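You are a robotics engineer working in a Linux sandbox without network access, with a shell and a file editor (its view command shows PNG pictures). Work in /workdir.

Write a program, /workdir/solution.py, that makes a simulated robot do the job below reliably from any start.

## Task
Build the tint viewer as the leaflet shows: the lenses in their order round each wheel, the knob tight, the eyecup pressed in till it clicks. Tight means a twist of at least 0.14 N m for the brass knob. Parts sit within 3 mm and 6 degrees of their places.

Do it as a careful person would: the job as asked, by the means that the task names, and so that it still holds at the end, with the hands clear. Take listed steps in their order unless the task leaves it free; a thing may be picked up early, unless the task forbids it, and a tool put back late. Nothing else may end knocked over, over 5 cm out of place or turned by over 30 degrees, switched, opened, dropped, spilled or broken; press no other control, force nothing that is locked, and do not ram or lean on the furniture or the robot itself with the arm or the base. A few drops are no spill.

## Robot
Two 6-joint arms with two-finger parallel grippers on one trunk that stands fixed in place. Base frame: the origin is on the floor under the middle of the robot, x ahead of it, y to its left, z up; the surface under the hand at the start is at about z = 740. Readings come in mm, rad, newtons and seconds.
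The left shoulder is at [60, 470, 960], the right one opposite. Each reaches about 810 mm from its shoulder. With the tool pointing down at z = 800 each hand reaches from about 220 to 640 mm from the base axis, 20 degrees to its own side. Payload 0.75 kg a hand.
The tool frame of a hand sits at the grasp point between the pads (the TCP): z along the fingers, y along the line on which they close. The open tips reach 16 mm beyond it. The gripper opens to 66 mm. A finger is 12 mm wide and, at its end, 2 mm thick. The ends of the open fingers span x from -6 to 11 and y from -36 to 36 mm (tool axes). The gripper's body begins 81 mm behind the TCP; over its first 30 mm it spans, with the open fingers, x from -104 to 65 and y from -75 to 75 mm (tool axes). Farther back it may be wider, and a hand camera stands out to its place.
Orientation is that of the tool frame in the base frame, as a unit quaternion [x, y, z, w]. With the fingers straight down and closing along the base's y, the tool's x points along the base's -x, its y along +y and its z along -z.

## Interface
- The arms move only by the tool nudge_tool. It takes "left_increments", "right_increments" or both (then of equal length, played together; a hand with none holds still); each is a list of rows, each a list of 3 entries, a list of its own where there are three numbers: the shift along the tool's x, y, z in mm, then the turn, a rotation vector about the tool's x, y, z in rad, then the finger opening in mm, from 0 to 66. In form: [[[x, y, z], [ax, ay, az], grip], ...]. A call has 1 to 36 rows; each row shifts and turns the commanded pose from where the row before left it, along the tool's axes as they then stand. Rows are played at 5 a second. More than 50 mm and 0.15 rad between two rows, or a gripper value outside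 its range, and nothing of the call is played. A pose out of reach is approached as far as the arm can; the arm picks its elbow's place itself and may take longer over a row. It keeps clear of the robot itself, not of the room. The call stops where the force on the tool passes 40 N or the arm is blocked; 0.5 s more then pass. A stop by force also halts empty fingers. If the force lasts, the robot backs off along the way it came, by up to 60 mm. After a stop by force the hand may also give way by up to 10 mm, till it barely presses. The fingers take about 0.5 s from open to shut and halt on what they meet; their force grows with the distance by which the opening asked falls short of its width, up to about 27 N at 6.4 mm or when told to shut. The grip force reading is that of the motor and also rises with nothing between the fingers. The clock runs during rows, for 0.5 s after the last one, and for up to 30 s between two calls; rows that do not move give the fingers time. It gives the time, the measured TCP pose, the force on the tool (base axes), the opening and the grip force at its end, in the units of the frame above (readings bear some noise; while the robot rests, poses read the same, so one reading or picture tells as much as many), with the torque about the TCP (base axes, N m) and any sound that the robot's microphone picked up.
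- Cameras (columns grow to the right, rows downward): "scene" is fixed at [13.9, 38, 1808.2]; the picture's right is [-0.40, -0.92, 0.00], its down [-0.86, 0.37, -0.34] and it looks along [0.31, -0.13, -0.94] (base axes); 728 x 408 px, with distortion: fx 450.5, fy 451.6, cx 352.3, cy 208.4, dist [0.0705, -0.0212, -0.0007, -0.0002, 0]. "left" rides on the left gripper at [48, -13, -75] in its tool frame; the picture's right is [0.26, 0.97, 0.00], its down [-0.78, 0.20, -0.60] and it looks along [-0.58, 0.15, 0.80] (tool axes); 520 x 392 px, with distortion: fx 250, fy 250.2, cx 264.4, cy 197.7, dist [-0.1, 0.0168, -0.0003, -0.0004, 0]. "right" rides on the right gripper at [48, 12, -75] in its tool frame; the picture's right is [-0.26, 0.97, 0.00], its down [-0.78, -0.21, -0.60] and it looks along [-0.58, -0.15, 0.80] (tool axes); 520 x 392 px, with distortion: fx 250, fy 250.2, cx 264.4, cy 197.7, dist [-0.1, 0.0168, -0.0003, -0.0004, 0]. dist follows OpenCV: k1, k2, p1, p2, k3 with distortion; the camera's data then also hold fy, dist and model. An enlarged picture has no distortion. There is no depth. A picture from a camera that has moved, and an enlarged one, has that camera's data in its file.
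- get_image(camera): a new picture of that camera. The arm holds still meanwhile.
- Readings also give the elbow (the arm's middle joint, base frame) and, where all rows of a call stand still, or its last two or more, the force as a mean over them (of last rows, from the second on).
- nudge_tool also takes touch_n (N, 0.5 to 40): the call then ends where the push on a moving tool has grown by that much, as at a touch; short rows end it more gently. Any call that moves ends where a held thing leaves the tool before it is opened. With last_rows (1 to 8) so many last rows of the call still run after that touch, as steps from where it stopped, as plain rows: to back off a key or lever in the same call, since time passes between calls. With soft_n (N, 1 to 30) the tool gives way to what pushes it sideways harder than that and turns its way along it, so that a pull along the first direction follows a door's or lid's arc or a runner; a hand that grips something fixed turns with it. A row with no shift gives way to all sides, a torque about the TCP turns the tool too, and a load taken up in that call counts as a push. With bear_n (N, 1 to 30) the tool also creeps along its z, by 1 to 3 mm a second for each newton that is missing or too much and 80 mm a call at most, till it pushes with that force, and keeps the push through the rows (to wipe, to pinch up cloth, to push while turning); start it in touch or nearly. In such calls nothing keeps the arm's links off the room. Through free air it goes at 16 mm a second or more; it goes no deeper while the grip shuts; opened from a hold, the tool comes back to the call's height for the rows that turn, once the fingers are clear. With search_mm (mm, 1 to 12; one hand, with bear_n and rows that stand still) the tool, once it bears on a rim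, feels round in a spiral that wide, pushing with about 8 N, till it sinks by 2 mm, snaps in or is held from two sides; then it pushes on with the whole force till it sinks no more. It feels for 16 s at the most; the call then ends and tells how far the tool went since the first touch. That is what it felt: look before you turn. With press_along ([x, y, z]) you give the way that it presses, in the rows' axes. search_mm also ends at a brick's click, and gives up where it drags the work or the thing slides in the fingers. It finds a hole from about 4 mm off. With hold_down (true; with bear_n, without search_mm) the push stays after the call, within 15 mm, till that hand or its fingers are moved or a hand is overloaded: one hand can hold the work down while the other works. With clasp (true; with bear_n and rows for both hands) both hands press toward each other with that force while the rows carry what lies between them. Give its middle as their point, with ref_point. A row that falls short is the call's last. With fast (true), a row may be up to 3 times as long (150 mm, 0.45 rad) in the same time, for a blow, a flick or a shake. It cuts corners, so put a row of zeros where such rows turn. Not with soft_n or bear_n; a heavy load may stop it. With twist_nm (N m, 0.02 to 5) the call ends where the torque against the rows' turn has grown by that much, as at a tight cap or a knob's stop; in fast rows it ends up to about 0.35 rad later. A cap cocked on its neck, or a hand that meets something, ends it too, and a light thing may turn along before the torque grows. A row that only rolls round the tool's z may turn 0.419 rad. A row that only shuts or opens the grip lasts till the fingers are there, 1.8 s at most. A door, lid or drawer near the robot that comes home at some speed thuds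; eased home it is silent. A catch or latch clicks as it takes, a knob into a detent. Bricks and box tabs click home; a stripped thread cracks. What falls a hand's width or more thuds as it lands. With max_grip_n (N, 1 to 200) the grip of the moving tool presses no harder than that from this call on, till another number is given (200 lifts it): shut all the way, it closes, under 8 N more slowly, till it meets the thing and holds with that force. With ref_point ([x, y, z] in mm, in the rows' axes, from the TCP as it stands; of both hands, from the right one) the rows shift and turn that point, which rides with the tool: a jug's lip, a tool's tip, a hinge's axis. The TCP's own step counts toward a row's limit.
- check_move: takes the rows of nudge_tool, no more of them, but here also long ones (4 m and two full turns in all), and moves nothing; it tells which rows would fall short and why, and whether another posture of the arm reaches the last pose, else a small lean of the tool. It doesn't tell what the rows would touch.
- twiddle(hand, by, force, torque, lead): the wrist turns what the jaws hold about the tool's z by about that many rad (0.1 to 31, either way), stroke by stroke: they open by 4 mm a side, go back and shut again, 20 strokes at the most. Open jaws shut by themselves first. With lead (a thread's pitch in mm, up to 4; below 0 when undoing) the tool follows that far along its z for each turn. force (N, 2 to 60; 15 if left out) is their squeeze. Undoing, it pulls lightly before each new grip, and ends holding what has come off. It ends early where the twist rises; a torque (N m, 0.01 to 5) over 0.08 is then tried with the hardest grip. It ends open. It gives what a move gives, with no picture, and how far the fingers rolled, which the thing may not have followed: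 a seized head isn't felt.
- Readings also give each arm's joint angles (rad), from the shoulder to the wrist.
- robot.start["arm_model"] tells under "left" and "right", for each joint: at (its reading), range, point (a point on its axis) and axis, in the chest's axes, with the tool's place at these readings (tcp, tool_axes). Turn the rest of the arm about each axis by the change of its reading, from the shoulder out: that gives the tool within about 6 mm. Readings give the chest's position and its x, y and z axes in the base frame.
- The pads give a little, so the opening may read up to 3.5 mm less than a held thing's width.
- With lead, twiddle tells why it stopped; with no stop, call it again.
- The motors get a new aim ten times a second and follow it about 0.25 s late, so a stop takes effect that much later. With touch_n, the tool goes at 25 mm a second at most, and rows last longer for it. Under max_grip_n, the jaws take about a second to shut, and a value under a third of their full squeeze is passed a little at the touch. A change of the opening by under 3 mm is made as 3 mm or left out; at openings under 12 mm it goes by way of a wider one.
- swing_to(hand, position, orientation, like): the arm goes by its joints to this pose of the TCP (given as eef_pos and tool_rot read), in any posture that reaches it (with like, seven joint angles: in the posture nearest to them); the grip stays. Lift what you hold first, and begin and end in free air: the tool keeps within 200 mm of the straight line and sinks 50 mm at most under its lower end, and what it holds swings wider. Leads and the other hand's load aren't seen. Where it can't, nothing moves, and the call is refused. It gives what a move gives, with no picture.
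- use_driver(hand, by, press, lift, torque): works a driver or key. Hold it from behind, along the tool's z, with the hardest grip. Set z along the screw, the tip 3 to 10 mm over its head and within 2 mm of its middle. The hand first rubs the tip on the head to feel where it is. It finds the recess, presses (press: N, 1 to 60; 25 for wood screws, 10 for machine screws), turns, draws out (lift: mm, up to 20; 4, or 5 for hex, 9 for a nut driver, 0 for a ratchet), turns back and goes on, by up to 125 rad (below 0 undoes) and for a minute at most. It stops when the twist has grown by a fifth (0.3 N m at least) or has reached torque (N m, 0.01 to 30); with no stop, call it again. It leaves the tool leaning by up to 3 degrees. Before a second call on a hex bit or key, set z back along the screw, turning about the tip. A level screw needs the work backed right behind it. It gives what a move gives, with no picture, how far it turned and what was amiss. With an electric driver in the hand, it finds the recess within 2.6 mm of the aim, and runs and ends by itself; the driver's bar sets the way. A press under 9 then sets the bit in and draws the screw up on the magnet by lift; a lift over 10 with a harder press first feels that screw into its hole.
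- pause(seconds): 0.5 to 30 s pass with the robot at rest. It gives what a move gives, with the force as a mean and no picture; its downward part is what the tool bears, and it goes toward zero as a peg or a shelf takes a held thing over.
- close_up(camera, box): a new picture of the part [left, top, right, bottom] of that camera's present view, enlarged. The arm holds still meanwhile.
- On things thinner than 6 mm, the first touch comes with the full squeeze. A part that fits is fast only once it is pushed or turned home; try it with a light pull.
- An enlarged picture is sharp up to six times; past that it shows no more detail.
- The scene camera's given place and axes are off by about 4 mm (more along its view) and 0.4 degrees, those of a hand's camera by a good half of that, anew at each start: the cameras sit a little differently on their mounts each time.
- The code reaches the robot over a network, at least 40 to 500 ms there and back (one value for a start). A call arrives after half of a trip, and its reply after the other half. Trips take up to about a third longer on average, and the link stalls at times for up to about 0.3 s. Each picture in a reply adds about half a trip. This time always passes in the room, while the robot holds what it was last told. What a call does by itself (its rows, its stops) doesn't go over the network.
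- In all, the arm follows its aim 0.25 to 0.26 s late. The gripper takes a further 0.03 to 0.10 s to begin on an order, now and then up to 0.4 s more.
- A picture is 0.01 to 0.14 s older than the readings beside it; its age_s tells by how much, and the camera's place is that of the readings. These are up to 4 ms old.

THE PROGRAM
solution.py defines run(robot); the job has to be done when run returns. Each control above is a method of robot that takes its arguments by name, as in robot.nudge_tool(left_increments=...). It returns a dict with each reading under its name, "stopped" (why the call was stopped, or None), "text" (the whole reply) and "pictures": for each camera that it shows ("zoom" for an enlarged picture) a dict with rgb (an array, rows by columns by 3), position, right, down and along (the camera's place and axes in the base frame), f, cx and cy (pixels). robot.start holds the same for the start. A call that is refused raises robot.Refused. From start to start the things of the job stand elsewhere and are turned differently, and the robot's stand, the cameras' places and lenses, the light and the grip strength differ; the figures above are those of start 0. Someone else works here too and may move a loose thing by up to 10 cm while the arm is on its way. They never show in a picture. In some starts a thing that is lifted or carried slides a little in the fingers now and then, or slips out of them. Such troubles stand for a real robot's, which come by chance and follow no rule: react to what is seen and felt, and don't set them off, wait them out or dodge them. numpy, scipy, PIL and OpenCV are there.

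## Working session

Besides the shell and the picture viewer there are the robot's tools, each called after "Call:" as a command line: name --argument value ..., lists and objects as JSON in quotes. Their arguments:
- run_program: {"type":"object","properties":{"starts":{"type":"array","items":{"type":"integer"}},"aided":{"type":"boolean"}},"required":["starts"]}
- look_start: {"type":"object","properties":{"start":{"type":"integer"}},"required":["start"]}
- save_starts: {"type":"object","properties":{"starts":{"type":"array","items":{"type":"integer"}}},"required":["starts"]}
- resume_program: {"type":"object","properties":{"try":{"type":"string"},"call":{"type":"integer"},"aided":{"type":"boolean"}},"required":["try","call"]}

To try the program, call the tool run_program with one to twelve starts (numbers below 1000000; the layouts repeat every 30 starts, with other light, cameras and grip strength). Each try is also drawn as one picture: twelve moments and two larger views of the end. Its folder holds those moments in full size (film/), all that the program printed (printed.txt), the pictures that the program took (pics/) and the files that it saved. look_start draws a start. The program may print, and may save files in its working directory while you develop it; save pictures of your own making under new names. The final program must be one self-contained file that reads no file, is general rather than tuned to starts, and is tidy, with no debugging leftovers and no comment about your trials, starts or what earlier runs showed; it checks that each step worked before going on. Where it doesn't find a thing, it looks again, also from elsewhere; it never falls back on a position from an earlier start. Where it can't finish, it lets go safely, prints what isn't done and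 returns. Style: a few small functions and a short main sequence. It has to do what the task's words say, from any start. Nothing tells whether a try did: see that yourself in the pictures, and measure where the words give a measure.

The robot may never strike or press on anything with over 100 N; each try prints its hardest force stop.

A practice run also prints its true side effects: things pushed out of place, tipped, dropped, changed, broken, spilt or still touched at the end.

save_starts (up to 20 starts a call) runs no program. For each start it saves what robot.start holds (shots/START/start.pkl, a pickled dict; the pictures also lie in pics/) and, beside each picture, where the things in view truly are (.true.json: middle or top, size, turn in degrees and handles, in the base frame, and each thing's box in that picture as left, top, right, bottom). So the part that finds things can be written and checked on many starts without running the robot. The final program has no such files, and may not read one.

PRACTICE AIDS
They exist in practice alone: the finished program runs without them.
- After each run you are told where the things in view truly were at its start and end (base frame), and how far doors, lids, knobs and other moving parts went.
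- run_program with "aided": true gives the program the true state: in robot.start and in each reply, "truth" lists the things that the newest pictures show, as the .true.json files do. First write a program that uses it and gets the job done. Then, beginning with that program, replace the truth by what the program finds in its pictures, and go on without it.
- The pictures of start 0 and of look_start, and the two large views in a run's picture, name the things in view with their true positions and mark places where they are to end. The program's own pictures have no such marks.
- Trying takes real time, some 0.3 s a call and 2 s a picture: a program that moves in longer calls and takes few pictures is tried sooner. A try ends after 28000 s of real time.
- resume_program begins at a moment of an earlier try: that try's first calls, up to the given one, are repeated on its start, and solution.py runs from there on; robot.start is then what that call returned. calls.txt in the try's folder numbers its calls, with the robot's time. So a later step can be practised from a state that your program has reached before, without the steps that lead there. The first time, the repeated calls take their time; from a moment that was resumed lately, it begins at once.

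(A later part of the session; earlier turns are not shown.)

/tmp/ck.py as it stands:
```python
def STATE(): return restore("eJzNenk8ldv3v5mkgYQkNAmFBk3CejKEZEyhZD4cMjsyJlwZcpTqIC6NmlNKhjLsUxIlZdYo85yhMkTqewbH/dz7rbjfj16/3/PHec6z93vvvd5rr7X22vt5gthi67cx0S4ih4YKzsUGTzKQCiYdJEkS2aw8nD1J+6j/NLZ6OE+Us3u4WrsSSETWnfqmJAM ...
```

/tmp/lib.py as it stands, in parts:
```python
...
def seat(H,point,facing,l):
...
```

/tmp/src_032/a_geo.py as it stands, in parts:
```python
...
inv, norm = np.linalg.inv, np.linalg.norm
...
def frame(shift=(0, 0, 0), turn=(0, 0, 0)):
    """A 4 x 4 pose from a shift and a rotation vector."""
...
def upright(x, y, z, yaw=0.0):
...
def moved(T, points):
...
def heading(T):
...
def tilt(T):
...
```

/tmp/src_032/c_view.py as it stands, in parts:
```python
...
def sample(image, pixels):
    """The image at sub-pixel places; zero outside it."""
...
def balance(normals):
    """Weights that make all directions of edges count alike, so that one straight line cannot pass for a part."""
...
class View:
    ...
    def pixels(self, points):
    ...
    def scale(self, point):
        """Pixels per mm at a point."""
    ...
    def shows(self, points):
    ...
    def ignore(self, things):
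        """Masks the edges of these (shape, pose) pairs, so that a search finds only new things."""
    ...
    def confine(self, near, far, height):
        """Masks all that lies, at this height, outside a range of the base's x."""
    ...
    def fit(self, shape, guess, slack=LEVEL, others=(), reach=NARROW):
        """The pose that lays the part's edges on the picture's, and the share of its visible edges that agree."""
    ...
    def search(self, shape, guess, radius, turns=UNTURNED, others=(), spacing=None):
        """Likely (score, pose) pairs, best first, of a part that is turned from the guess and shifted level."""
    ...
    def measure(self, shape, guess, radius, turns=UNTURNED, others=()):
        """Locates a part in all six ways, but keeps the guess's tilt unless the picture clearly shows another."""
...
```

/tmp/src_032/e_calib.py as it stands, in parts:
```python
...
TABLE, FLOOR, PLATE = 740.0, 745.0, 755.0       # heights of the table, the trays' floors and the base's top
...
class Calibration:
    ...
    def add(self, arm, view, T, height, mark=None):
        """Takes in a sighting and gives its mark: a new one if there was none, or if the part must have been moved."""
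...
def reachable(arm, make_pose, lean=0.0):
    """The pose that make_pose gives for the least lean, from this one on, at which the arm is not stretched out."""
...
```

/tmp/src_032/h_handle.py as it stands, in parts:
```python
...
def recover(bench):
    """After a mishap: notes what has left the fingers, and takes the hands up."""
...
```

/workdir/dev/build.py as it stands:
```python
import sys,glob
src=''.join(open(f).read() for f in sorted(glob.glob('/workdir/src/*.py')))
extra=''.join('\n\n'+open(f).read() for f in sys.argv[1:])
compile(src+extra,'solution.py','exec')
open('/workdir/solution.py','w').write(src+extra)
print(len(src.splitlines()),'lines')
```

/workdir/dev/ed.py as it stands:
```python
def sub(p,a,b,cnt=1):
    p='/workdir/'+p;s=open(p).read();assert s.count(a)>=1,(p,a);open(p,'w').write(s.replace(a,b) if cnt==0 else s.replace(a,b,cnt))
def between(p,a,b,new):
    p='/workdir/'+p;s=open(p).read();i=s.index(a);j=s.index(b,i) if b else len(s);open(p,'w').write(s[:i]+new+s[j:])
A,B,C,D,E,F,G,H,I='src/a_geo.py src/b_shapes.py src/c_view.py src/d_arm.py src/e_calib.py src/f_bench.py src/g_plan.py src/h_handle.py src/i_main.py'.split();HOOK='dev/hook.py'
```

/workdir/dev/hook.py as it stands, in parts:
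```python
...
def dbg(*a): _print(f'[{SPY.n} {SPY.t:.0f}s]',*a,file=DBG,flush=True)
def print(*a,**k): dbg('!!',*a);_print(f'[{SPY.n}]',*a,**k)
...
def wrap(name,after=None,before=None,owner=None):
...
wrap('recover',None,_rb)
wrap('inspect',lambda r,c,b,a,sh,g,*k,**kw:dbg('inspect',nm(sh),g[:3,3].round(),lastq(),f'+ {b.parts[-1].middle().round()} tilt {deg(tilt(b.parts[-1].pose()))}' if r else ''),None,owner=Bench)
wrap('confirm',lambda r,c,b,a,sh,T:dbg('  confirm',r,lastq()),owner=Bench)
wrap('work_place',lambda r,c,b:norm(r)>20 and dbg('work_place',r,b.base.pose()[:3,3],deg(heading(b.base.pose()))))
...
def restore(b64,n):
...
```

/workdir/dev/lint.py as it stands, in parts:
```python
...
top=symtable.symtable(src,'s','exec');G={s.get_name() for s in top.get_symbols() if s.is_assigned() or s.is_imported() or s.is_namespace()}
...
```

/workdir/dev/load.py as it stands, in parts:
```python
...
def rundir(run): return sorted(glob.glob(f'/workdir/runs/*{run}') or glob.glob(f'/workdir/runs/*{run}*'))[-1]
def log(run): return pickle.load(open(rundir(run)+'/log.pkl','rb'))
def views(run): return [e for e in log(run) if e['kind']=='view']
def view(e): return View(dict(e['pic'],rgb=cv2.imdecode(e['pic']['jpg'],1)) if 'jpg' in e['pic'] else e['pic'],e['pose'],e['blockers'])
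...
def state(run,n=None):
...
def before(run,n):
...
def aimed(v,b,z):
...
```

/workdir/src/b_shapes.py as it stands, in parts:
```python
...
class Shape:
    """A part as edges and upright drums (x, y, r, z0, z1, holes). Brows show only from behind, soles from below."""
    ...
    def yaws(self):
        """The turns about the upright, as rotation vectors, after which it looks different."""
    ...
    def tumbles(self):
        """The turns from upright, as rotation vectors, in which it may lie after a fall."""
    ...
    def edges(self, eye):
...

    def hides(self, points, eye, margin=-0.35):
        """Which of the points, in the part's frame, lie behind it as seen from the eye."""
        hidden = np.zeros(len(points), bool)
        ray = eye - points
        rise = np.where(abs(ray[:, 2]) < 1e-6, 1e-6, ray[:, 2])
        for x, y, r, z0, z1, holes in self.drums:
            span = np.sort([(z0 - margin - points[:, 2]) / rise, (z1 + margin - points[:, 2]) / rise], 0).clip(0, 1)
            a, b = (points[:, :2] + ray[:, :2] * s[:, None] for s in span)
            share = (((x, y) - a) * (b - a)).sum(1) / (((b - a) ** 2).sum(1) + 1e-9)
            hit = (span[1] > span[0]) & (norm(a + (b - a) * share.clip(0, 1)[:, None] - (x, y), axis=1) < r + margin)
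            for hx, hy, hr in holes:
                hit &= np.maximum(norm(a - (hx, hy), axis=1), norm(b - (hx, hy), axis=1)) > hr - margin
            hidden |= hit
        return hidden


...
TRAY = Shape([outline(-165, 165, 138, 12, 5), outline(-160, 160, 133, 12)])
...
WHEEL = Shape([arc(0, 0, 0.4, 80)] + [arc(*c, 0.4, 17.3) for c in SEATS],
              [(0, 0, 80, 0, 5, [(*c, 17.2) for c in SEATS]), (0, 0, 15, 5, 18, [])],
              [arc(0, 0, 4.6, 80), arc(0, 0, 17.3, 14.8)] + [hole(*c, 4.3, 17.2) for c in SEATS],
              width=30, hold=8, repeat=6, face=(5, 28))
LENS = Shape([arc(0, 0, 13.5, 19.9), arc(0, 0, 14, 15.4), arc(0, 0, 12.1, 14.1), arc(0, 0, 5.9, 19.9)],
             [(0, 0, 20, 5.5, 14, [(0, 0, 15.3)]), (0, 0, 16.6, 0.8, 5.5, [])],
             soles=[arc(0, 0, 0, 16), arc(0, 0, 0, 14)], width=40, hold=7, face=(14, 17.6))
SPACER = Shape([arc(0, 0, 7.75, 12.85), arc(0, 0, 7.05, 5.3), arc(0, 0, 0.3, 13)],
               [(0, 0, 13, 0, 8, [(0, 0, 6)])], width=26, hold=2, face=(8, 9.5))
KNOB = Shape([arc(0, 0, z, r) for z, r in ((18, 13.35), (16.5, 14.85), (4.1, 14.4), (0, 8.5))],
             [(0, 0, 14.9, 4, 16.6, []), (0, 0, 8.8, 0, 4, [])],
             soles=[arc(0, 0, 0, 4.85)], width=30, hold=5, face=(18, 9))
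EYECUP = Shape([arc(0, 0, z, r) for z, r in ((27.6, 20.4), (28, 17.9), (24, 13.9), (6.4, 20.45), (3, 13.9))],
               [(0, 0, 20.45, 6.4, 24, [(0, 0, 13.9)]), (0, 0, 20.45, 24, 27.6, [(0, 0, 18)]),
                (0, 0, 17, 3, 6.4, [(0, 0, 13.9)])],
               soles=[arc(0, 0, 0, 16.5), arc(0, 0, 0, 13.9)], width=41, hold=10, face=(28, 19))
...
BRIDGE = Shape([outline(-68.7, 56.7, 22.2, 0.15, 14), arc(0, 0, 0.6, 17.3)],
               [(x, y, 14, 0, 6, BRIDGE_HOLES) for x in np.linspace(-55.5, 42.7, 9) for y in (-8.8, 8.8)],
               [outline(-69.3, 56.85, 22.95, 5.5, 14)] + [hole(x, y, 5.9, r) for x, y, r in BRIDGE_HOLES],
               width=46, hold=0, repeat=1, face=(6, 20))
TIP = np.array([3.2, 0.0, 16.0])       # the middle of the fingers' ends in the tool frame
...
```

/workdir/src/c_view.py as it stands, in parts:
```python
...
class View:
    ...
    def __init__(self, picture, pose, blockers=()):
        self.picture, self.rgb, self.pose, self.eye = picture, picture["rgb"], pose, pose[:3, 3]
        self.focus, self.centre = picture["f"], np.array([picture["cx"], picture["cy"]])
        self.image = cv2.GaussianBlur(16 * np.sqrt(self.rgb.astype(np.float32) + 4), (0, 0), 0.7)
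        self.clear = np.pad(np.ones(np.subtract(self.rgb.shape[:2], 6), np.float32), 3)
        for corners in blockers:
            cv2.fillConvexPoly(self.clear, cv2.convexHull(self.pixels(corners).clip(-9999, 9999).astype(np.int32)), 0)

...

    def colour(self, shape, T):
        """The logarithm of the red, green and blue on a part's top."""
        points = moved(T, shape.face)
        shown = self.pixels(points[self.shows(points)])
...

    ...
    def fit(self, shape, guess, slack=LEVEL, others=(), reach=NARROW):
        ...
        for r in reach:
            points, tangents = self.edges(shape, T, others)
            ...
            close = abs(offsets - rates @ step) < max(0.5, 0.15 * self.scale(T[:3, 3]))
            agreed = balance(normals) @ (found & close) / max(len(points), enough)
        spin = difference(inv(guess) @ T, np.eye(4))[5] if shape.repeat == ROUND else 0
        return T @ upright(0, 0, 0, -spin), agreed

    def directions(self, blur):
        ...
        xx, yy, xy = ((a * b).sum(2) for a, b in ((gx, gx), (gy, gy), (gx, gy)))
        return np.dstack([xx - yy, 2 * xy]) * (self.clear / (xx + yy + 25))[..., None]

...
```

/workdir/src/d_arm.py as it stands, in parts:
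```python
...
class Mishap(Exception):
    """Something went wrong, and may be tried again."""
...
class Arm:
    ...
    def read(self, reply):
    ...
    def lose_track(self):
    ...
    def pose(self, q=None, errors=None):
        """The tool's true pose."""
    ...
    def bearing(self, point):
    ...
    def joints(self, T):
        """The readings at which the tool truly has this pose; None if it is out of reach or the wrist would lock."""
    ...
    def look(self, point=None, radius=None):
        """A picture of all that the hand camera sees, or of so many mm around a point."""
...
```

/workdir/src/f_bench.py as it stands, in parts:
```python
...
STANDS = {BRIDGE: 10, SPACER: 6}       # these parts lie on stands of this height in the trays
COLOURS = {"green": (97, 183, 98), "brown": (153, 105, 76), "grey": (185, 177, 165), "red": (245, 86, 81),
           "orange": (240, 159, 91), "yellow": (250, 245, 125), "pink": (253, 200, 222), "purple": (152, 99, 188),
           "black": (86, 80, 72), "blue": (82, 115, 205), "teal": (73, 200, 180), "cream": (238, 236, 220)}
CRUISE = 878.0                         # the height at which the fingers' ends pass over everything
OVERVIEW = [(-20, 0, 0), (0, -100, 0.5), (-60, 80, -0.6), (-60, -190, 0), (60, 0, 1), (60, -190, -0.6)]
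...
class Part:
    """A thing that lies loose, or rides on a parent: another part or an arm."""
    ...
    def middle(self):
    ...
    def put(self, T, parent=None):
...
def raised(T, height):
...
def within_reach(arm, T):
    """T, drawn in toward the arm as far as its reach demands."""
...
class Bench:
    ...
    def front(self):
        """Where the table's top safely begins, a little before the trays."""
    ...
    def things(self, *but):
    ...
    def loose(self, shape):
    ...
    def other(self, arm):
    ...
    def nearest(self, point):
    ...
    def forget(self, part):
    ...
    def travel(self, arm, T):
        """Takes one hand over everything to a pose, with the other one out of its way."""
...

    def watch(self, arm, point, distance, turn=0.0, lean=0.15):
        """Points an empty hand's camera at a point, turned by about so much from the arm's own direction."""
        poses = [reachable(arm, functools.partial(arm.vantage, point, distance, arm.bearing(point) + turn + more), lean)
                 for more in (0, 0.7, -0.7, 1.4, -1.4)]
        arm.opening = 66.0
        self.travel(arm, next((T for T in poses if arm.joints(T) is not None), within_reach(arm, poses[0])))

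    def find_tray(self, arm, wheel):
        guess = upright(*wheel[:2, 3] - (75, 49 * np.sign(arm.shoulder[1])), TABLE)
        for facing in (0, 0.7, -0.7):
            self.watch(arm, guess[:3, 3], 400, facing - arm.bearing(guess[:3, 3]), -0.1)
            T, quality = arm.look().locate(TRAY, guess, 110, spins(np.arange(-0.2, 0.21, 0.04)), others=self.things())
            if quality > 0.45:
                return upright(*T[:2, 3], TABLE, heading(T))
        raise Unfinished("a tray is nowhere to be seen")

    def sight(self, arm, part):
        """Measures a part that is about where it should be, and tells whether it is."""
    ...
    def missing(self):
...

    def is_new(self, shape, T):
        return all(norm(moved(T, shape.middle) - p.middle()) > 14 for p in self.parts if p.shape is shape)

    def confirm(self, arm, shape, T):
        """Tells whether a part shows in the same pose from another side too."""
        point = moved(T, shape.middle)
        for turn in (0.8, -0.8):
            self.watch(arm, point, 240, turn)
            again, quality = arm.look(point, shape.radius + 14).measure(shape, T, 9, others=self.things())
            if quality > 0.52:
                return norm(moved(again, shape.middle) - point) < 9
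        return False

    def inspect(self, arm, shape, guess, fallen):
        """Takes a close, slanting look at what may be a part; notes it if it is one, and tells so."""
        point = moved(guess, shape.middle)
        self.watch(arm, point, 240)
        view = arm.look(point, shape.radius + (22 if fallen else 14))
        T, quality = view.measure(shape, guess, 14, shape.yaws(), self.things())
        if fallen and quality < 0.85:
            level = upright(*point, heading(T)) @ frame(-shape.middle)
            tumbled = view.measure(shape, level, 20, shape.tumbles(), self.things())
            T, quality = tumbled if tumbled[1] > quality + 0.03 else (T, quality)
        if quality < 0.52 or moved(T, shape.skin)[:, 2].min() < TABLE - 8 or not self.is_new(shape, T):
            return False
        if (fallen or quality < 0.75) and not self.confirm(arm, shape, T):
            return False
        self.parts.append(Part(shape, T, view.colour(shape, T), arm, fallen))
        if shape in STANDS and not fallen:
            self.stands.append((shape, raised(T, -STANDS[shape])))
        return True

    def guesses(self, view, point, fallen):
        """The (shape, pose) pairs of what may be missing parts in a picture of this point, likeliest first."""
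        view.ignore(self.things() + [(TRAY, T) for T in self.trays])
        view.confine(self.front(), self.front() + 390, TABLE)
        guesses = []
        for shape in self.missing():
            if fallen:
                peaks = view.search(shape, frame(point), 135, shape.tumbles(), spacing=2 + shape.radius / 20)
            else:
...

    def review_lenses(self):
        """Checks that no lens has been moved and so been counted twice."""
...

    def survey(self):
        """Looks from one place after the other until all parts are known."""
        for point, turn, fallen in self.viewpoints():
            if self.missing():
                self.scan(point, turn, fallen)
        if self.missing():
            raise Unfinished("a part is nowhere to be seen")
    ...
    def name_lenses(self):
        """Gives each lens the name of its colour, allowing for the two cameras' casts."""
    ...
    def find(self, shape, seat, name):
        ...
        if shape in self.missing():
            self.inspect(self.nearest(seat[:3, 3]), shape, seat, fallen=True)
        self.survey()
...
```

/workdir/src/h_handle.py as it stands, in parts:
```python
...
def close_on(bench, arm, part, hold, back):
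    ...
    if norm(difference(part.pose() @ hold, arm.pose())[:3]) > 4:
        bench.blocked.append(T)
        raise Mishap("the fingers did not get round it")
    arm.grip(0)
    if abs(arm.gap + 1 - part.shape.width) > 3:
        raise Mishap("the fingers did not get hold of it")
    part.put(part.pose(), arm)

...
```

View /workdir/v/a.png

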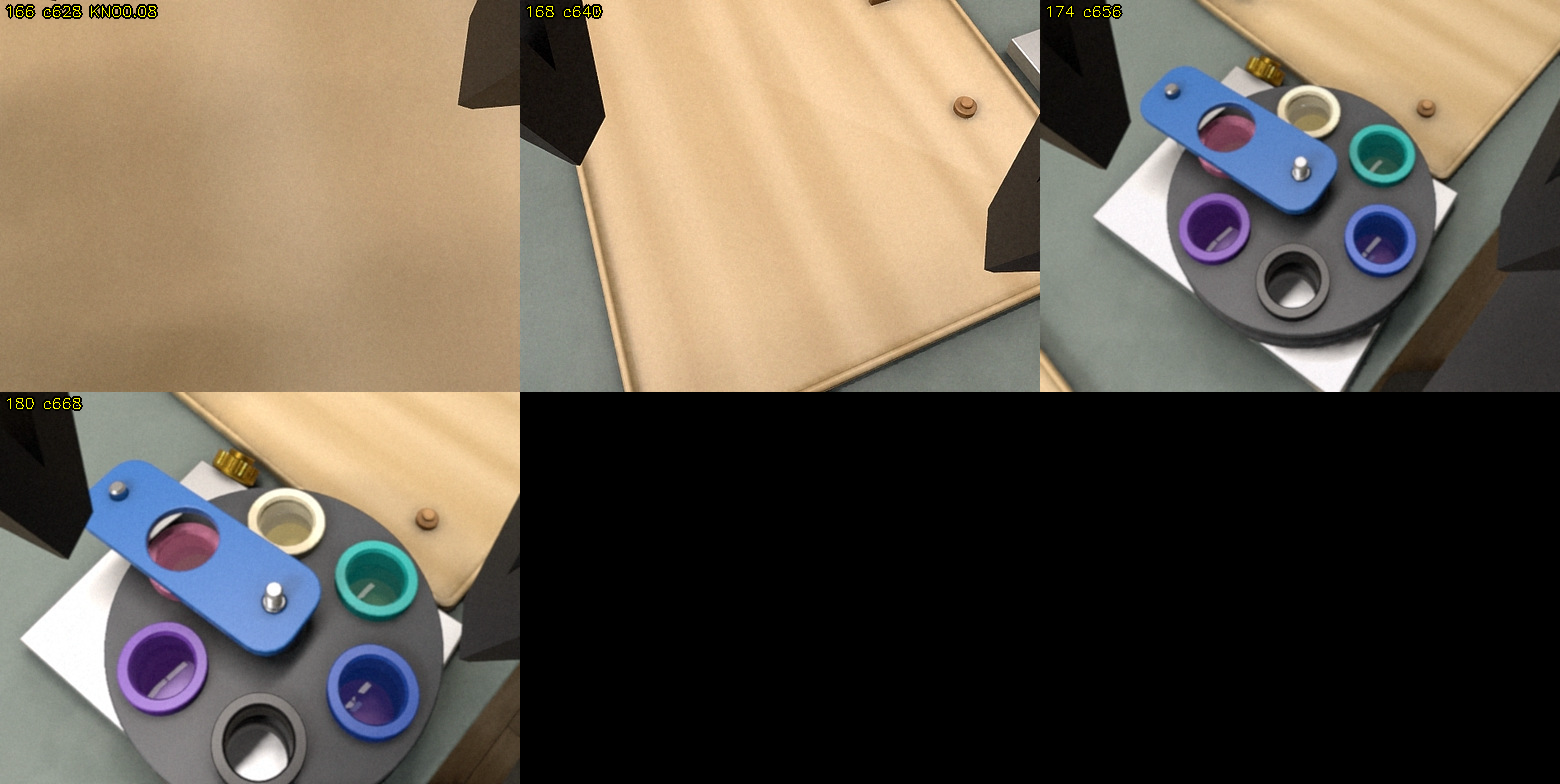

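```bash
cd /workdir && cat > /tmp/t.py <<'EOF'
import re,glob,collections,sys
sys.path.insert(0,'/workdir/dev')
from load import *
acc=collections.defaultdict(list);rej=collections.defaultdict(list)
for f in sorted(glob.glob('runs/03[012]_start*/dbg.txt')):
    on=False
    for l in open(f):
        if 'checkpoint' in l: on='parts' in l
        m=re.search(r'\[(\d+) .*inspect (\w+) \[.*?\] ([\d.]+) (\+?)',l)
        if on and m: (acc if m[4] else rej)[m[2]].append((float(m[3]),f[5:8]+'/'+re.search(r'start(\d+)',f)[1]+'/'+m[1]))
for k in acc:
    print(k,len(acc[k]),'accepted lowest',' '.join(f'{a}@{b}' for a,b in sorted(acc[k])[:7]));print('   rejected',len(rej[k]),' '.join(f'{a}@{b}' for a,b in sorted(rej[k])[::-1][:7]))
C=collections.defaultdict(list)
for d in sorted(glob.glob('runs/03[12]_start*')):
    ks=sorted(int(f.split('ck_')[1][:-4]) for f in glob.glob(d+'/ck_*.pkl'))
    b=state(d[5:],ks[2])[0]
    for p in b.parts:
        if p.colour is not None and p.shape is not LENS: C[[n for n in 'KNOB SPACER EYECUP BRIDGE'.split() if globals()[n] is p.shape][0]].append((np.exp(p.colour)-8).round().astype(int))
for k,v in C.items(): print(k,' '.join(','.join(map(str,c)) for c in v[:22]))
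EOF
python3 /tmp/t.py
```

```text
LENS 384 accepted lowest 0.86@032/61/85 0.86@032/68/103 0.86@032/75/76 0.87@030/16/46 0.87@031/37/56 0.87@032/61/60 0.88@030/13/85
   rejected 60 0.66@031/41/84 0.59@031/45/82 0.55@032/66/84 0.52@032/75/184 0.5@032/75/177 0.5@032/43/98 0.48@032/75/169
BRIDGE 32 accepted lowest 0.75@032/60/98 0.79@031/44/94 0.79@032/69/96 0.8@030/16/58 0.8@031/37/98 0.8@032/44/92 0.81@031/36/92
   rejected 5 0.3@031/39/89 0.25@031/44/85 0.23@032/69/89 0.22@031/36/81 0.22@030/4/85
SPACER 96 accepted lowest 0.85@031/37/75 0.85@032/60/94 0.86@030/18/83 0.86@031/36/99 0.86@031/44/92 0.86@032/72/85 0.87@030/13/60
   rejected 14 0.35@032/72/95 0.0@032/74/87 0.0@032/72/70 0.0@032/71/76 0.0@032/67/83 0.0@032/61/89 0.0@031/38/85
EYECUP 32 accepted lowest 0.9@031/45/107 0.9@032/75/103 0.91@031/31/101 0.91@032/43/83 0.92@031/41/105 0.94@032/61/81 0.94@032/66/91
   rejected 46 0.36@032/72/56 0.36@030/19/56 0.34@032/74/52 0.34@032/69/64 0.33@032/74/58 0.33@032/66/69 0.33@031/39/60
KNOB 32 accepted lowest 0.52@032/71/50 0.54@032/72/50 0.55@032/75/80 0.78@032/43/107 0.82@031/41/101 0.84@031/48/93 0.85@030/13/87
   rejected 98 0.59@030/19/54 0.56@031/45/95 0.56@030/10/58 0.55@031/45/67 0.55@030/13/73 0.54@031/48/48 0.54@031/31/73
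SPACER 255,255,255 255,254,254 254,254,255 228,235,229 219,226,225 255,255,229 251,249,240 247,250,235 255,255,255 255,255,241 228,234,229 244,251,249 255,255,255 250,247,230 255,255,255 255,255,255 243,246,246 243,243,242 245,231,220 233,231,233 255,255,255 255,255,255
BRIDGE 89,145,221 65,106,166 78,133,209 84,143,225 80,128,193 80,136,216 86,131,199 77,130,209 81,136,213 95,156,235 73,129,201 76,129,207 86,130,189 76,116,173 96,150,223 77,121,178 94,141,208 76,128,197 75,116,184 64,107,167 105,155,223 73,123,181
KNOB 182,135,37 207,146,41 160,124,37 195,149,42 180,141,39 191,148,44 203,138,36 172,138,41 178,133,36 222,165,44 161,124,35 167,134,39 174,126,32 169,128,33 209,158,43 173,127,31 216,154,40 157,120,31 170,146,117 159,137,110 196,140,35 148,62,8
EYECUP 73,69,68 87,76,71 54,55,56 82,80,78 61,62,61 79,77,78 90,77,70 65,69,71 78,75,72 96,89,83 57,56,56 60,60,64 71,64,60 62,60,59 92,85,79 58,52,49 68,58,54 66,65,64 67,63,67 60,57,55 86,76,68 78,72,70
```

```bash
cd /workdir && cat > /tmp/e.py <<'EOF'
exec(open('/workdir/dev/ed.py').read())
sub(C,'''        for corners in blockers:
''','''        self.tinted = np.ones_like(self.clear)
        for corners in blockers:
''')
sub(C,'''    def colour(self, shape, T):
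''','''    def favour(self, colours):
        """From now on only edges count that border on one of these colours, in light or shade."""
        image, like = np.log(cv2.GaussianBlur(self.rgb, (0, 0), 1) + 8.0), False
        hues = image - image.mean(2, keepdims=True)
        for colour in np.log(np.add(colours, 8.0)):
            hue, shade = colour - colour.mean(), image.mean(2) - colour.mean()
            depth = np.clip(hues @ hue / (hue @ hue + 1e-6), 0.8, 1.8)[..., None]
            like |= (norm(hues - depth * hue, axis=2) < 0.17 + 0.08 * norm(hue)) & (-0.9 < shade) & (shade < 0.45)
        self.tinted = cv2.dilate(like.astype(np.float32), np.ones((9, 9)))

    def colour(self, shape, T):
''')
sub(C,'''            agreed = balance(normals) @ (found & close) / max(len(points), enough)
''','''            agreed = balance(normals) @ (found * close * sample(self.tinted, pixels)[:, 0]) / max(len(points), enough)
''')
sub(C,'''(self.clear / (xx + yy + 25))''','''(self.clear * self.tinted / (xx + yy + 25))''')
sub(F,'''CRUISE = 878.0''','''PAINTS = {WHEEL: (90, 88, 86), BRIDGE: (80, 133, 208), EYECUP: (72, 68, 66), KNOB: (185, 138, 37),
          SPACER: (245, 245, 242)}
CRUISE = 878.0''')
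sub(F,'''    def is_new(self''','''    def colours(self, shape):
        """The colours that a missing part of this shape may have."""
        known = [p.name for p in self.parts]
        return [PAINTS[shape]] if shape in PAINTS else [rgb for name, rgb in COLOURS.items() if name not in known]

    def is_new(self''')
EOF
python3 /tmp/e.py; cat > /tmp/t.py <<'EOF'
import sys,collections;sys.path.insert(0,'/workdir/dev')
from load import *
# share of the edges of truly seen parts that border on their colour
D=collections.defaultdict(list);W=[]
for run in sys.argv[1:]:
    ks=sorted(int(f.split('ck_')[1][:-4]) for f in glob.glob(rundir(run)+'/ck_*.pkl'))
    b=state(run,ks[2])[0]
    for e in views(run):
        if e['n']>ks[2] or e['n']<35: continue
        v=view(e)
        for p in b.parts[1:]:
            P,_=v.edges(p.shape,p.pose());s=v.shows(P)
            if s.mean()<0.9: continue
            name=p.name or [n for n in 'KNOB SPACER EYECUP BRIDGE WHEEL'.split() if globals()[n] is p.shape][0]
            if p.shape is WHEEL: W.append(np.exp(v.colour(WHEEL,p.pose()))-8)
            v.favour([COLOURS[p.name] if p.name else PAINTS[p.shape]])
            D[str(name),bool(v.scale(p.middle())>2)].append((round(float(sample(v.tinted,v.pixels(P[s])).mean()),2),run[9:]+'/'+str(e['n'])))
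for k,v in sorted(D.items()): v.sort();print(k,len(v),'med',v[len(v)//2][0],' '.join(f'{a}@{b}' for a,b in v[:4]))
print(np.percentile(W,[0,10,50,90,100],axis=0))
EOF
python3 /tmp/t.py 032_start{66,67,68,69,74,60,61,44,43} 031_start{31,36,37}
```

```text
Traceback (most recent call last):
  File "/tmp/t.py", line 14, in <module>
    name=p.name or [n for n in 'KNOB SPACER EYECUP BRIDGE WHEEL'.split() if globals()[n] is p.shape][0]
                   ~~~~~~~~~~~~~~~~~~~~~~~~~~~~~~~~~~~~~~~~~~~~~~~~~~~~~~~~~~~~~~~~~~~~~~~~~~~~~~~~~^^^
IndexError: list index out of range
```

```bash
cd /workdir && sed -i 's/    b=state(run,ks\[2\])\[0\]/    b=state(run,ks[2])[0];b.name_lenses()/' /tmp/t.py && python3 /tmp/t.py 032_start{66,67,68,69,74,60,61,44,43} 031_start{31,36,37}
```

```text
('BRIDGE', False) 43 med 1.0 0.94@43/117 1.0@31/38 1.0@31/44 1.0@31/76
('BRIDGE', True) 15 med 0.96 0.92@60/98 0.93@74/98 0.94@67/96 0.95@61/98
('EYECUP', False) 44 med 1.0 0.87@74/108 0.88@67/35 0.89@74/35 0.9@36/35
('EYECUP', True) 13 med 0.93 0.84@67/81 0.86@36/69 0.86@74/83 0.87@68/93
('KNOB', False) 48 med 1.0 0.0@36/41 0.0@37/41 0.0@43/41 0.0@60/41
('KNOB', True) 15 med 0.99 0.95@69/81 0.96@67/79 0.97@36/73 0.98@37/77
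('SPACER', False) 127 med 1.0 0.8@60/35 0.87@36/35 0.87@66/35 0.87@67/35
('SPACER', True) 43 med 0.8 0.76@36/99 0.77@67/73 0.77@68/87 0.79@60/60
('WHEEL', False) 33 med 1.0 0.98@60/104 0.98@74/108 1.0@31/38 1.0@31/41
('black', False) 41 med 1.0 1.0@31/38 1.0@31/44 1.0@31/76 1.0@36/102
('black', True) 31 med 0.94 0.84@74/52 0.85@74/128 0.86@36/104 0.86@74/54
('blue', False) 42 med 1.0 0.97@60/104 1.0@31/38 1.0@31/44 1.0@31/76
('blue', True) 21 med 0.87 0.85@61/52 0.85@67/124 0.86@61/124 0.86@66/126
('brown', False) 42 med 1.0 1.0@31/38 1.0@31/44 1.0@31/76 1.0@36/102
('brown', True) 30 med 1.0 0.93@67/98 0.94@36/94 0.94@67/120 0.95@61/100
('cream', False) 42 med 1.0 1.0@31/38 1.0@31/44 1.0@31/76 1.0@36/102
('cream', True) 32 med 0.86 0.73@74/132 0.73@74/56 0.75@74/50 0.81@61/120
('green', False) 42 med 1.0 1.0@31/38 1.0@31/44 1.0@31/76 1.0@36/102
('green', True) 25 med 0.86 0.85@60/124 0.85@60/52 0.85@61/116 0.85@67/118
('grey', False) 38 med 1.0 1.0@31/41 1.0@31/61 1.0@31/91 1.0@36/41
('grey', True) 21 med 0.94 0.9@36/79 0.9@67/105 0.9@67/75 0.91@60/87
('orange', False) 40 med 1.0 0.87@69/92 0.91@44/90 0.93@60/92 0.98@31/76
('orange', True) 29 med 0.9 0.78@69/130 0.79@60/64 0.79@69/58 0.83@60/106
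('pink', False) 41 med 1.0 0.89@36/81 0.9@69/89 0.98@31/35 0.98@61/35
('pink', True) 36 med 0.86 0.77@36/61 0.77@74/69 0.78@36/75 0.78@74/65
('purple', False) 36 med 1.0 1.0@31/41 1.0@31/61 1.0@31/91 1.0@36/41
('purple', True) 25 med 0.86 0.85@66/67 0.85@67/65 0.86@31/63 0.86@36/63
('red', False) 36 med 1.0 1.0@31/41 1.0@31/61 1.0@31/91 1.0@36/41
('red', True) 25 med 0.93 0.8@67/109 0.83@67/67 0.88@74/117 0.88@74/71
('teal', False) 36 med 1.0 0.95@74/61 0.98@43/117 0.99@60/104 1.0@31/41
('teal', True) 21 med 0.86 0.81@61/105 0.83@37/81 0.84@61/79 0.84@69/71
('yellow', False) 35 med 1.0 1.0@31/41 1.0@31/61 1.0@31/91 1.0@36/41
('yellow', True) 28 med 0.82 0.76@67/113 0.78@67/61 0.78@69/115 0.79@36/65
[[ 76.   74.   71. ]
 [ 79.2  80.2  80. ]
 [ 94.   91.   92. ]
 [111.8 108.6 106.8]
 [128.  117.  111. ]]
```

```bash
cd /workdir && cat > /tmp/e.py <<'EOF'
exec(open('/workdir/dev/ed.py').read())
sub(C,'''    def favour(self, colours):
        """From now on only edges count that border on one of these colours, in light or shade."""
''','''    def favour(self, colours, point):
        """From now on only edges count that lie close by one of these colours, in light or shade."""
''')
sub(C,'''np.ones((9, 9)))''','''np.ones((int(4 * self.scale(point)) * 2 + 3,) * 2))''')
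sub(F,'WHEEL: (90, 88, 86)','WHEEL: (95, 92, 91)')
between(F,'    def watch(','    def find_tray(','''    def watch(self, arm, point, distance, turn=0.0, lean=0.15):
        """Points an empty hand's camera at a point, past the assembly, turned about so far from the arm's direction."""
        def hindrance(T):
            return arm.joints(T) is None, sum(self.shadowed(point[None], (T @ arm.camera)[:3, 3], m)[0] for m in (0, 9))

        poses = [reachable(arm, functools.partial(arm.vantage, point, distance, arm.bearing(point) + turn + more), lean)
                 for more in (0, 0.7, -0.7, 1.4, -1.4)]
        arm.opening = 66.0
        self.travel(arm, within_reach(arm, min(poses, key=hindrance)))

    def shadowed(self, points, eye, margin):
        """Which of the points lie beside or under the wheels on the base, and are hidden by them."""
        stack = Shape([], [(0, 0, WHEEL.radius, 9, self.top.local[2, 3] + 12, [])])
        points, eye = (moved(inv(self.base.pose()), p) for p in (points, eye))
        return stack.hides(points, eye, margin) & (points[:, 2] < 8) & (self.top is not self.base)

''')
between(F,'    def is_new(','    def review_lenses(','''    def is_new(self, shape, T):
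        """Whether a part may lie in this pose: not in the table, and neither at nor inside a part that is known."""
        skin = moved(T, shape.skin)
        inside = np.any([other.holds(moved(inv(pose), skin)) for other, pose in self.things()], 0)
        known = any(norm(moved(T, shape.middle) - p.middle()) < 12 for p in self.parts if p.shape is shape)
        return not known and inside.mean() < 0.1 and skin[:, 2].min() > TABLE - 8

    def confirm(self, arm, shape, T):
        """Tells whether a part shows in the same pose from another side too."""
        point = moved(T, shape.middle)
        for turn in (0.8, -0.8):
            self.watch(arm, point, 240, turn)
            view = arm.look(point, shape.radius + 14)
            view.favour(self.colours(shape), point)
            again, quality = view.measure(shape, T, 9, others=self.things())
            if quality > 0.55:
                return norm(moved(again, shape.middle) - point) < 7
        return False

    def inspect(self, shape, guess, fallen, least=0.7):
        """Takes a close, slanting look at what may be a part; notes it if it fits well enough, and tells so."""
        point = moved(guess, shape.middle)
        arm = self.nearest(point)
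        self.watch(arm, point, 240)
        view = arm.look(point, shape.radius + (22 if fallen else 14))
        view.favour(self.colours(shape), point)
        T, quality = view.measure(shape, guess, 14, shape.yaws(), self.things())
        if fallen and quality < 0.85:
            level = upright(*point, heading(T)) @ frame(-shape.middle)
            tumbled = view.measure(shape, level, 20, shape.tumbles(), self.things())
            T, quality = tumbled if tumbled[1] > quality + 0.03 else (T, quality)
        if quality < least or not self.is_new(shape, T) or (quality < 0.8 and not self.confirm(arm, shape, T)):
            return False
        self.parts.append(Part(shape, T, view.colour(shape, T), arm, fallen))
        if shape in STANDS and not fallen:
            self.stands.append((shape, raised(T, -STANDS[shape])))
        return True

    def guesses(self, view, point, fallen):
        """The (shape, pose) pairs of what may be missing parts in a picture of this point, likeliest first."""
        view.ignore(self.things() + [(TRAY, T) for T in self.trays])
        view.confine(self.front(), self.front() + 390, TABLE)
        guesses, floor = [], upright(*point[:2], FLOOR)
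        for shape in self.missing():
            view.favour(self.colours(shape), point)
            if fallen:
                peaks = [peak for T, radius in ((floor, 135), (raised(self.top.pose(), 12), 60))
                         for peak in view.search(shape, T, radius, shape.tumbles(), spacing=2 + shape.radius / 20)]
            else:
                peaks = view.search(shape, raised(floor, STANDS.get(shape, 0)), 220, shape.yaws(), spacing=4)
            guesses += [(score, shape, T) for score, T in peaks if score > (0.25 if fallen else 0.4)]
        return [guess[1:] for guess in sorted(guesses, key=lambda guess: -guess[0])]

    def scan(self, point, turn, fallen, least):
        """Searches one picture for the parts that are missing, and inspects the likeliest places."""
        arm, seen, misses = self.nearest(point), [], 0
        self.watch(arm, point, 370, turn, 0.0)
        view = arm.look(point, 110) if fallen else arm.look()
        for shape, T in self.guesses(view, point, fallen):
            middle = moved(T, shape.middle)
            if misses == 3 or shape not in self.missing():
                continue
            fresh = all(norm(middle - place) > reach or kind not in (shape, None) for kind, place, reach in seen)
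            if fresh and not self.shadowed(middle[None], view.eye, -5)[0] and self.is_new(shape, raised(T, 9 * fallen)):
                found = self.inspect(shape, T if fallen else view.fit(shape, T)[0], fallen, least)
                seen.append((None if found else shape, middle, shape.radius + 8))
                misses += not found

    def viewpoints(self):
        """Where and how to look: wide over the trays, or closely where a part was lost; then closely everywhere."""
        middle = np.mean([T[1, 3] for T in self.trays])
        near = [np.r_[lost[:2], FLOOR] for lost in self.lost] + [self.top.middle()]
        grid = [np.r_[self.front() + x, middle + y, FLOOR] for x in (90, 270) for y in range(-380, 381, 190)]
        if self.lost:
            grid.sort(key=lambda point: norm(point - self.lost[0]))
            yield from ((point, turn, True, 0.7) for turn in (0, 0.9, -0.9) for point in near)
        else:
            for (x, y, turn), (T, side) in itertools.product(OVERVIEW, zip(self.trays, (1, -1))):
                yield T[:3, 3] + (x, y * side, FLOOR - TABLE), turn * side, False, 0.7
        yield from ((point, turn, True, least) for turn, least in ((0.4, 0.62), (-0.6, 0.52)) for point in near + grid)

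''')
sub(F,'''        for point, turn, fallen in self.viewpoints():
            if self.missing():
                self.scan(point, turn, fallen)
''','''        for viewpoint in self.viewpoints():
            if self.missing():
                self.scan(*viewpoint)
''')
sub(F,'self.inspect(self.nearest(seat[:3, 3]), shape, seat, fallen=True)','self.inspect(shape, seat, fallen=True)')
sub(B,'''    def hides(self''','''    def holds(self, points):
        """Which of the points, in the part's frame, lie well inside it."""
        return self.hides(points, points + (0, 0, 0.01), -1.5)

    def hides(self''')
sub(H,'''        raise Mishap("the fingers did not get hold of it")
''','''        bench.blocked.append(T)
        raise Mishap("the fingers did not get hold of it")
''')
EOF
python3 /tmp/e.py; python3 dev/lint.py | grep -v "unused local"; cat /tmp/s.py
```

```text
unused globals {'hole'}
unused methods set()
stored, never read set()
unknown attrs set()
long lines []
exec(open('/workdir/dev/load.py').read())
import time
for s,n0,shape,true,src in ((41,428,WHEEL,(436,-67,773),(533,-290)),(48,488,SPACER,(537,-43,753),(459,34)),(36,392,SPACER,(346,65,782),(339,-94)),(42,762,LENS,(322,-13,810),(407,282))):
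    run=f'031_start{s}';b=before(run,n0);b.forget(min(b.loose(shape),key=lambda p:norm(p.middle()[:2]-src)))
    V=[e for e in views(run) if e['n']>n0 and e['pic']['f']<(600 if shape is WHEEL else 300)][:5]
    for e in V:
        v=view(e);t=time.time();pt=np.r_[true[:2],745 if true[2]<780 else b.top.pose()[2,3]+12]
        v.ignore(b.things()+[(TRAY,T) for T in b.trays]);v.confine(b.front(),b.front()+390,TABLE)
        P=v.search(shape,frame(pt),135,shape.tumbles(),spacing=2+shape.radius/20);out=[]
        for sc,T in P:
            m=moved(T,shape.middle)
            if sc>.2 and all(norm(m[:2]-o[1])>shape.radius+8 for o in out): out.append((round(float(sc),2),m[:2].round(),round(np.degrees(tilt(T)))))
        print(s,e['n'],'%.0fs'%(time.time()-t),[(sc,int(norm(m-true[:2])),t) for sc,m,t in out[:5]],flush=True)
```

```bash
cd /workdir && cat > /tmp/e.py <<'EOF'
exec(open('/workdir/dev/ed.py').read())
sub(B,'(0, 0, 16.6, 0.8, 5.5, [])]','(0, 0, 16.6, 0.8, 12, [])]')
sub(B,'''LENS = Shape(''','''STACK = Shape([], [(0, 0, 80, -30, 12, [])])        # the top wheel with its lenses and all that is under it
LENS = Shape(''')
between(F,'    def watch(','    def find_tray(','''    def watch(self, arm, point, distance, turn=0.0, lean=0.15):
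        """Points an empty hand's camera at a point, past the wheels, turned about so far from the arm's direction."""
        def hindrance(T):
            return arm.joints(T) is None, sum(self.screened(point, (T @ arm.camera)[:3, 3], m) for m in (0, 12))

        poses = [reachable(arm, functools.partial(arm.vantage, point, distance, arm.bearing(point) + turn + more), lean)
                 for more in (0, 0.7, -0.7, 1.4, -1.4)]
        arm.opening = 66.0
        self.travel(arm, within_reach(arm, min(poses, key=hindrance)))

    def screened(self, point, eye, margin):
        """Whether the wheels on the base hide a point that lies lower than they do."""
        point, eye = moved(inv(self.top.pose()), [point, eye])
        return self.top is not self.base and point[2] < 0 and STACK.hides(point[None], eye, margin)[0]

''')
between(F,'    def is_new(','    def confirm(','''    def is_new(self, shape, T):
        return all(norm(moved(T, shape.middle) - p.middle()) > 12 for p in self.parts if p.shape is shape)

    def has_room(self, shape, T):
        """Whether a part can lie in this pose: neither in the table nor in a part that is known."""
        skin = moved(T, shape.skin)
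        inside = np.any([other.holds(moved(inv(pose), skin)) for other, pose in self.things()], 0)
        return self.is_new(shape, T) and inside.mean() < 0.1 and skin[:, 2].min() > TABLE - 8

''')
sub(F,'quality < least or not self.is_new(shape, T) or','quality < least or not self.has_room(shape, T) or')
sub(F,'''            if fresh and not self.shadowed(middle[None], view.eye, -5)[0] and self.is_new(shape, raised(T, 9 * fallen)):
''','''            if fresh and self.is_new(shape, T) and not self.screened(middle, view.eye, -8):
''')
sub(HOOK,"lambda r,c,b,a,sh,g,*k,**kw:dbg('inspect'","lambda r,c,b,sh,g,*k,**kw:dbg('inspect'")
sub(HOOK,"wrap('confirm'","wrap('scan',None,lambda b,p,*k:dbg('scan',p.round(),k),owner=Bench)\nwrap('confirm'")
EOF
python3 /tmp/e.py; python3 dev/lint.py | grep -v "unused local"; cat > /tmp/s2.py <<'EOF'
exec(open('/workdir/dev/load.py').read())
import time
for run,n0,shape,true,src in (('032_start69',645,KNOB,(398,-36,756),(423,-94)),('032_start66',673,KNOB,(364,-135,754),(409,-95)),('032_start71',627,KNOB,(432,-162,754),(413,308)),('032_start75',725,KNOB,(506,-184,754),(381,335)),
   ('031_start41',428,WHEEL,(436,-67,773),(533,-290)),('031_start48',488,SPACER,(537,-43,753),(459,34)),('031_start36',392,SPACER,(346,65,782),(339,-94)),('031_start42',762,LENS,(322,-13,810),(407,282))):
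    b=before(run,n0);b.name_lenses();b.forget(min(b.loose(shape),key=lambda p:norm(p.middle()[:2]-src)))
    V=[e for e in views(run) if e['n']>n0 and e['pic']['f']<700 and not e['fits']][:6]
    for e in V:
        v=view(e);t=time.time();pt=aimed(v,b,760) if run<'032' and 0 else np.r_[true[:2],745]
        out=[]
        for sh,T in b.guesses(v,pt,True):
            m=moved(T,shape.middle)
            if all(norm(m-o[0])>shape.radius+8 for o in out) and not b.screened(m,v.eye,-8): out.append((m,round(np.degrees(tilt(T)))))
        print(run,e['n'],'%.0fs'%(time.time()-t),'inview',view(e).shows(np.array([true],float))[0],[(int(norm(m-true)),t) for m,t in out[:5]],flush=True)
EOF
python3 /tmp/s2.py
```

```text
unused globals {'hole'}
unused methods set()
stored, never read set()
unknown attrs set()
long lines []
032_start69 656 7s inview True [(5, 23)]
032_start69 668 7s inview True [(4, 68), (77, 68)]
032_start69 676 7s inview True [(2, 45), (72, 45)]
032_start69 692 7s inview True [(5, 23)]
032_start66 684 7s inview True [(5, 45), (40, 90)]
032_start66 697 6s inview True [(8, 45)]
032_start71 636 7s inview False []
032_start71 644 6s inview True [(0, 68)]
032_start71 656 6s inview False []
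032_start71 664 6s inview False []
032_start71 684 6s inview False []
032_start71 692 6s inview True [(6, 68), (17, 23)]
032_start75 736 6s inview False []
032_start75 745 6s inview False [(2, 45)]
032_start75 754 6s inview False []
032_start75 763 6s inview False []
032_start75 784 6s inview False []
032_start75 793 6s inview True [(2, 45)]
031_start41 441 4s inview True [(28, 11)]
031_start41 444 4s inview True [(39, 11)]
031_start41 447 4s inview True [(26, 11)]
031_start41 450 4s inview True [(37, 11)]
031_start41 453 4s inview True [(33, 11)]
031_start41 456 4s inview True []
```

```bash
cd /workdir && sed -i "s/e\['pic'\]\['f'\]<700 and not e\['fits'\]\]\[:6\]/e['pic']['f']<300][:4]/" /tmp/s2.py && python3 /tmp/s2.py; grep -n "step 25" runs/032_start69/dbg.txt; ls runs/032_start69 | tr '\n' ' '; cat dev/embed.py
```

```text
032_start66 714 6s inview False [(198, 0), (178, 23)]
032_start66 724 6s inview False [(168, 23), (157, 68)]
032_start66 799 6s inview False [(184, 68)]
032_start66 809 6s inview False [(168, 23)]
032_start71 710 7s inview False [(235, 68), (214, 23)]
032_start71 720 7s inview True [(209, 23), (197, 90)]
032_start71 792 7s inview False [(229, 23)]
032_start71 803 7s inview False [(214, 23)]
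032_start75 872 7s inview True [(186, 45), (179, 68)]
032_start75 881 7s inview True [(179, 23)]
032_start75 958 7s inview True [(185, 45)]
032_start75 967 7s inview True [(185, 23)]
031_start41 441 4s inview True [(28, 11)]
031_start41 444 5s inview True [(39, 11)]
031_start41 447 5s inview True [(26, 11)]
031_start41 450 4s inview True [(37, 11)]
031_start48 499 5s inview True [(10, 68), (69, 23), (107, 45), (170, 0), (26, 67)]
031_start48 519 5s inview True [(5, 45), (108, 90), (169, 23), (71, 45), (221, 68)]
031_start48 527 5s inview True [(10, 68), (105, 0), (120, 45), (115, 90), (159, 0)]
031_start48 543 5s inview False [(107, 23), (175, 45), (178, 90), (125, 45), (69, 68)]
031_start36 403 5s inview True [(37, 23), (129, 90), (4, 45), (121, 90), (126, 90)]
031_start36 415 5s inview True [(37, 23), (129, 90), (118, 90), (171, 68), (13, 68)]
031_start36 423 5s inview True [(130, 68), (43, 23), (53, 45), (4, 45), (178, 68)]
031_start36 435 5s inview True [(130, 68), (43, 23), (3, 45), (53, 68), (179, 68)]
031_start42 774 7s inview True [(7, 90)]
031_start42 786 7s inview True [(2, 23)]
031_start42 802 7s inview True []
031_start42 810 7s inview True []
313:[632 996s] == checkpoint step 25 knob
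calls.txt ck_130.pkl ck_167.pkl ck_195.pkl ck_198.pkl ck_2.pkl ck_227.pkl ck_248.pkl ck_269.pkl ck_290.pkl ck_310.pkl ck_335.pkl ck_358.pkl ck_388.pkl ck_390.pkl ck_41.pkl ck_441.pkl ck_462.pkl ck_484.pkl ck_505.pkl ck_525.pkl ck_547.pkl ck_568.pkl ck_592.pkl ck_610.pkl ck_632.pkl dbg.txt film film.png log.pkl pics printed.txt solution.py # python3 dev/embed.py runs/X n  -> /tmp/ck.py defines STATE()
import sys,base64,zlib
b=base64.b64encode(zlib.compress(open(f'{sys.argv[1]}/ck_{sys.argv[2]}.pkl','rb').read())).decode()
open('/tmp/ck.py','w').write(f'def STATE(): return restore("{b}",{sys.argv[2]})\n')
```

```bash
cd /workdir && cat > dev/embed.py <<'EOF'
# python3 dev/embed.py runs/X n [call SHAPE armindex x y] -> /tmp/ck.py defines STATE(); with the extras: the part nearest x,y has left that arm at that call
import sys,base64,zlib
b=base64.b64encode(zlib.compress(open(f'{sys.argv[1]}/ck_{sys.argv[2]}.pkl','rb').read())).decode()
if len(sys.argv)==3: s=f'def STATE(): return restore("{b}",{sys.argv[2]})\n'
else:
    call,shape,arm,x,y=sys.argv[3:]
    s=f'''def STATE():
    st=restore("{b}",{call});b=st[0];b.name_lenses()
    for a in b.arms: a.read(SPY.start);a.lose_track();a.opening=min(a.gap,66.)
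    a=b.arms[{arm}];p=min(b.loose({shape}),key=lambda p:norm(p.middle()[:2]-({x},{y})));p.put(frame(moved(a.pose(),TIP)));b.forget(p);recover(b)
    return st
'''
open('/tmp/ck.py','w').write(s)
EOF
python3 dev/embed.py runs/032_start69 632 644 KNOB 1 423 -94 && python3 dev/build.py dev/hook.py /tmp/ck.py
```

```text
1697 lines
```

Call:
resume_program --try "032_start69" --call 644

```text
start 69: the program ran to its end; ended at 1486 s after 205 calls; force stops 0; side effects: none; picture: runs/033_start69/film.png
truly, at the start (base frame, mm): tint viewer base middle [388.0, 70.0, 787.0], turned -93.0 degrees; white spacer middle [289.0, 234.0, 755.0], turned -90.0 degrees; white spacer middle [359.0, 234.0, 755.0], turned -90.0 degrees; white spacer middle [289.0, -94.0, 755.0], turned -90.0 degrees; lens wheel middle [483.0, 380.0, 754.0], turned -90.0 degrees; red tint lens middle [357.0, -224.0, 752.0], turned -90.0 degrees; orange tint lens middle [275.0, 494.0, 747.0], turned 168.0 degrees; yellow tint lens middle [287.0, -156.0, 752.0], turned -90.0 degrees; green tint lens middle [357.0, 296.0, 752.0], turned -90.0 degrees; brown tint lens middle [284.0, 388.0, 752.0], turned -156.0 degrees; grey tint lens middle [357.0, -292.0, 752.0], turned -90.0 degrees; lens wheel middle [483.0, -240.0, 754.0], turned -90.0 degrees; blue tint lens middle [357.0, 432.0, 752.0], turned -90.0 degrees; teal tint lens middle [287.0, -292.0, 752.0], turned -90.0 degrees; cream tint lens middle [357.0, 364.0, 752.0], turned -90.0 degrees; pink tint lens middle [357.0, -156.0, 752.0], turned -90.0 degrees
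truly, at the end (base frame, mm): tint viewer base middle [312.0, 38.0, 787.0], turned -83.0 degrees; lens wheel middle [292.0, 36.0, 799.0], turned -142.0 degrees; yellow tint lens middle [324.0, -9.0, 771.0], turned -39.0 degrees; green tint lens middle [346.0, 40.0, 771.0], turned -86.0 degrees; grey tint lens middle [261.0, 80.0, 771.0], turned 24.0 degrees; lens wheel middle [293.0, 36.0, 773.0], turned -85.0 degrees; blue tint lens middle [239.0, 29.0, 797.0], turned -128.0 degrees; teal tint lens middle [272.0, -14.0, 797.0], turned -51.0 degrees; cream tint lens middle [325.0, -7.0, 797.0], turned -172.0 degrees; pink tint lens middle [346.0, 43.0, 797.0], turned -97.0 degrees; purple tint lens middle [313.0, 86.0, 797.0], turned 23.0 degrees; black tint lens middle [260.0, 78.0, 797.0], turned -113.0 degrees; blue bridge plate middle [339.0, 42.0, 819.0], turned -83.0 degrees; brass knob middle [292.0, 36.0, 831.0], turned 86.0 degrees; black eyecup middle [346.0, 43.0, 831.0], turned -84.0 degrees; bridge tray middle [409.0, 333.0, 747.0], turned -90.0 degrees
[849] real 608 s, cpu 91 s
```

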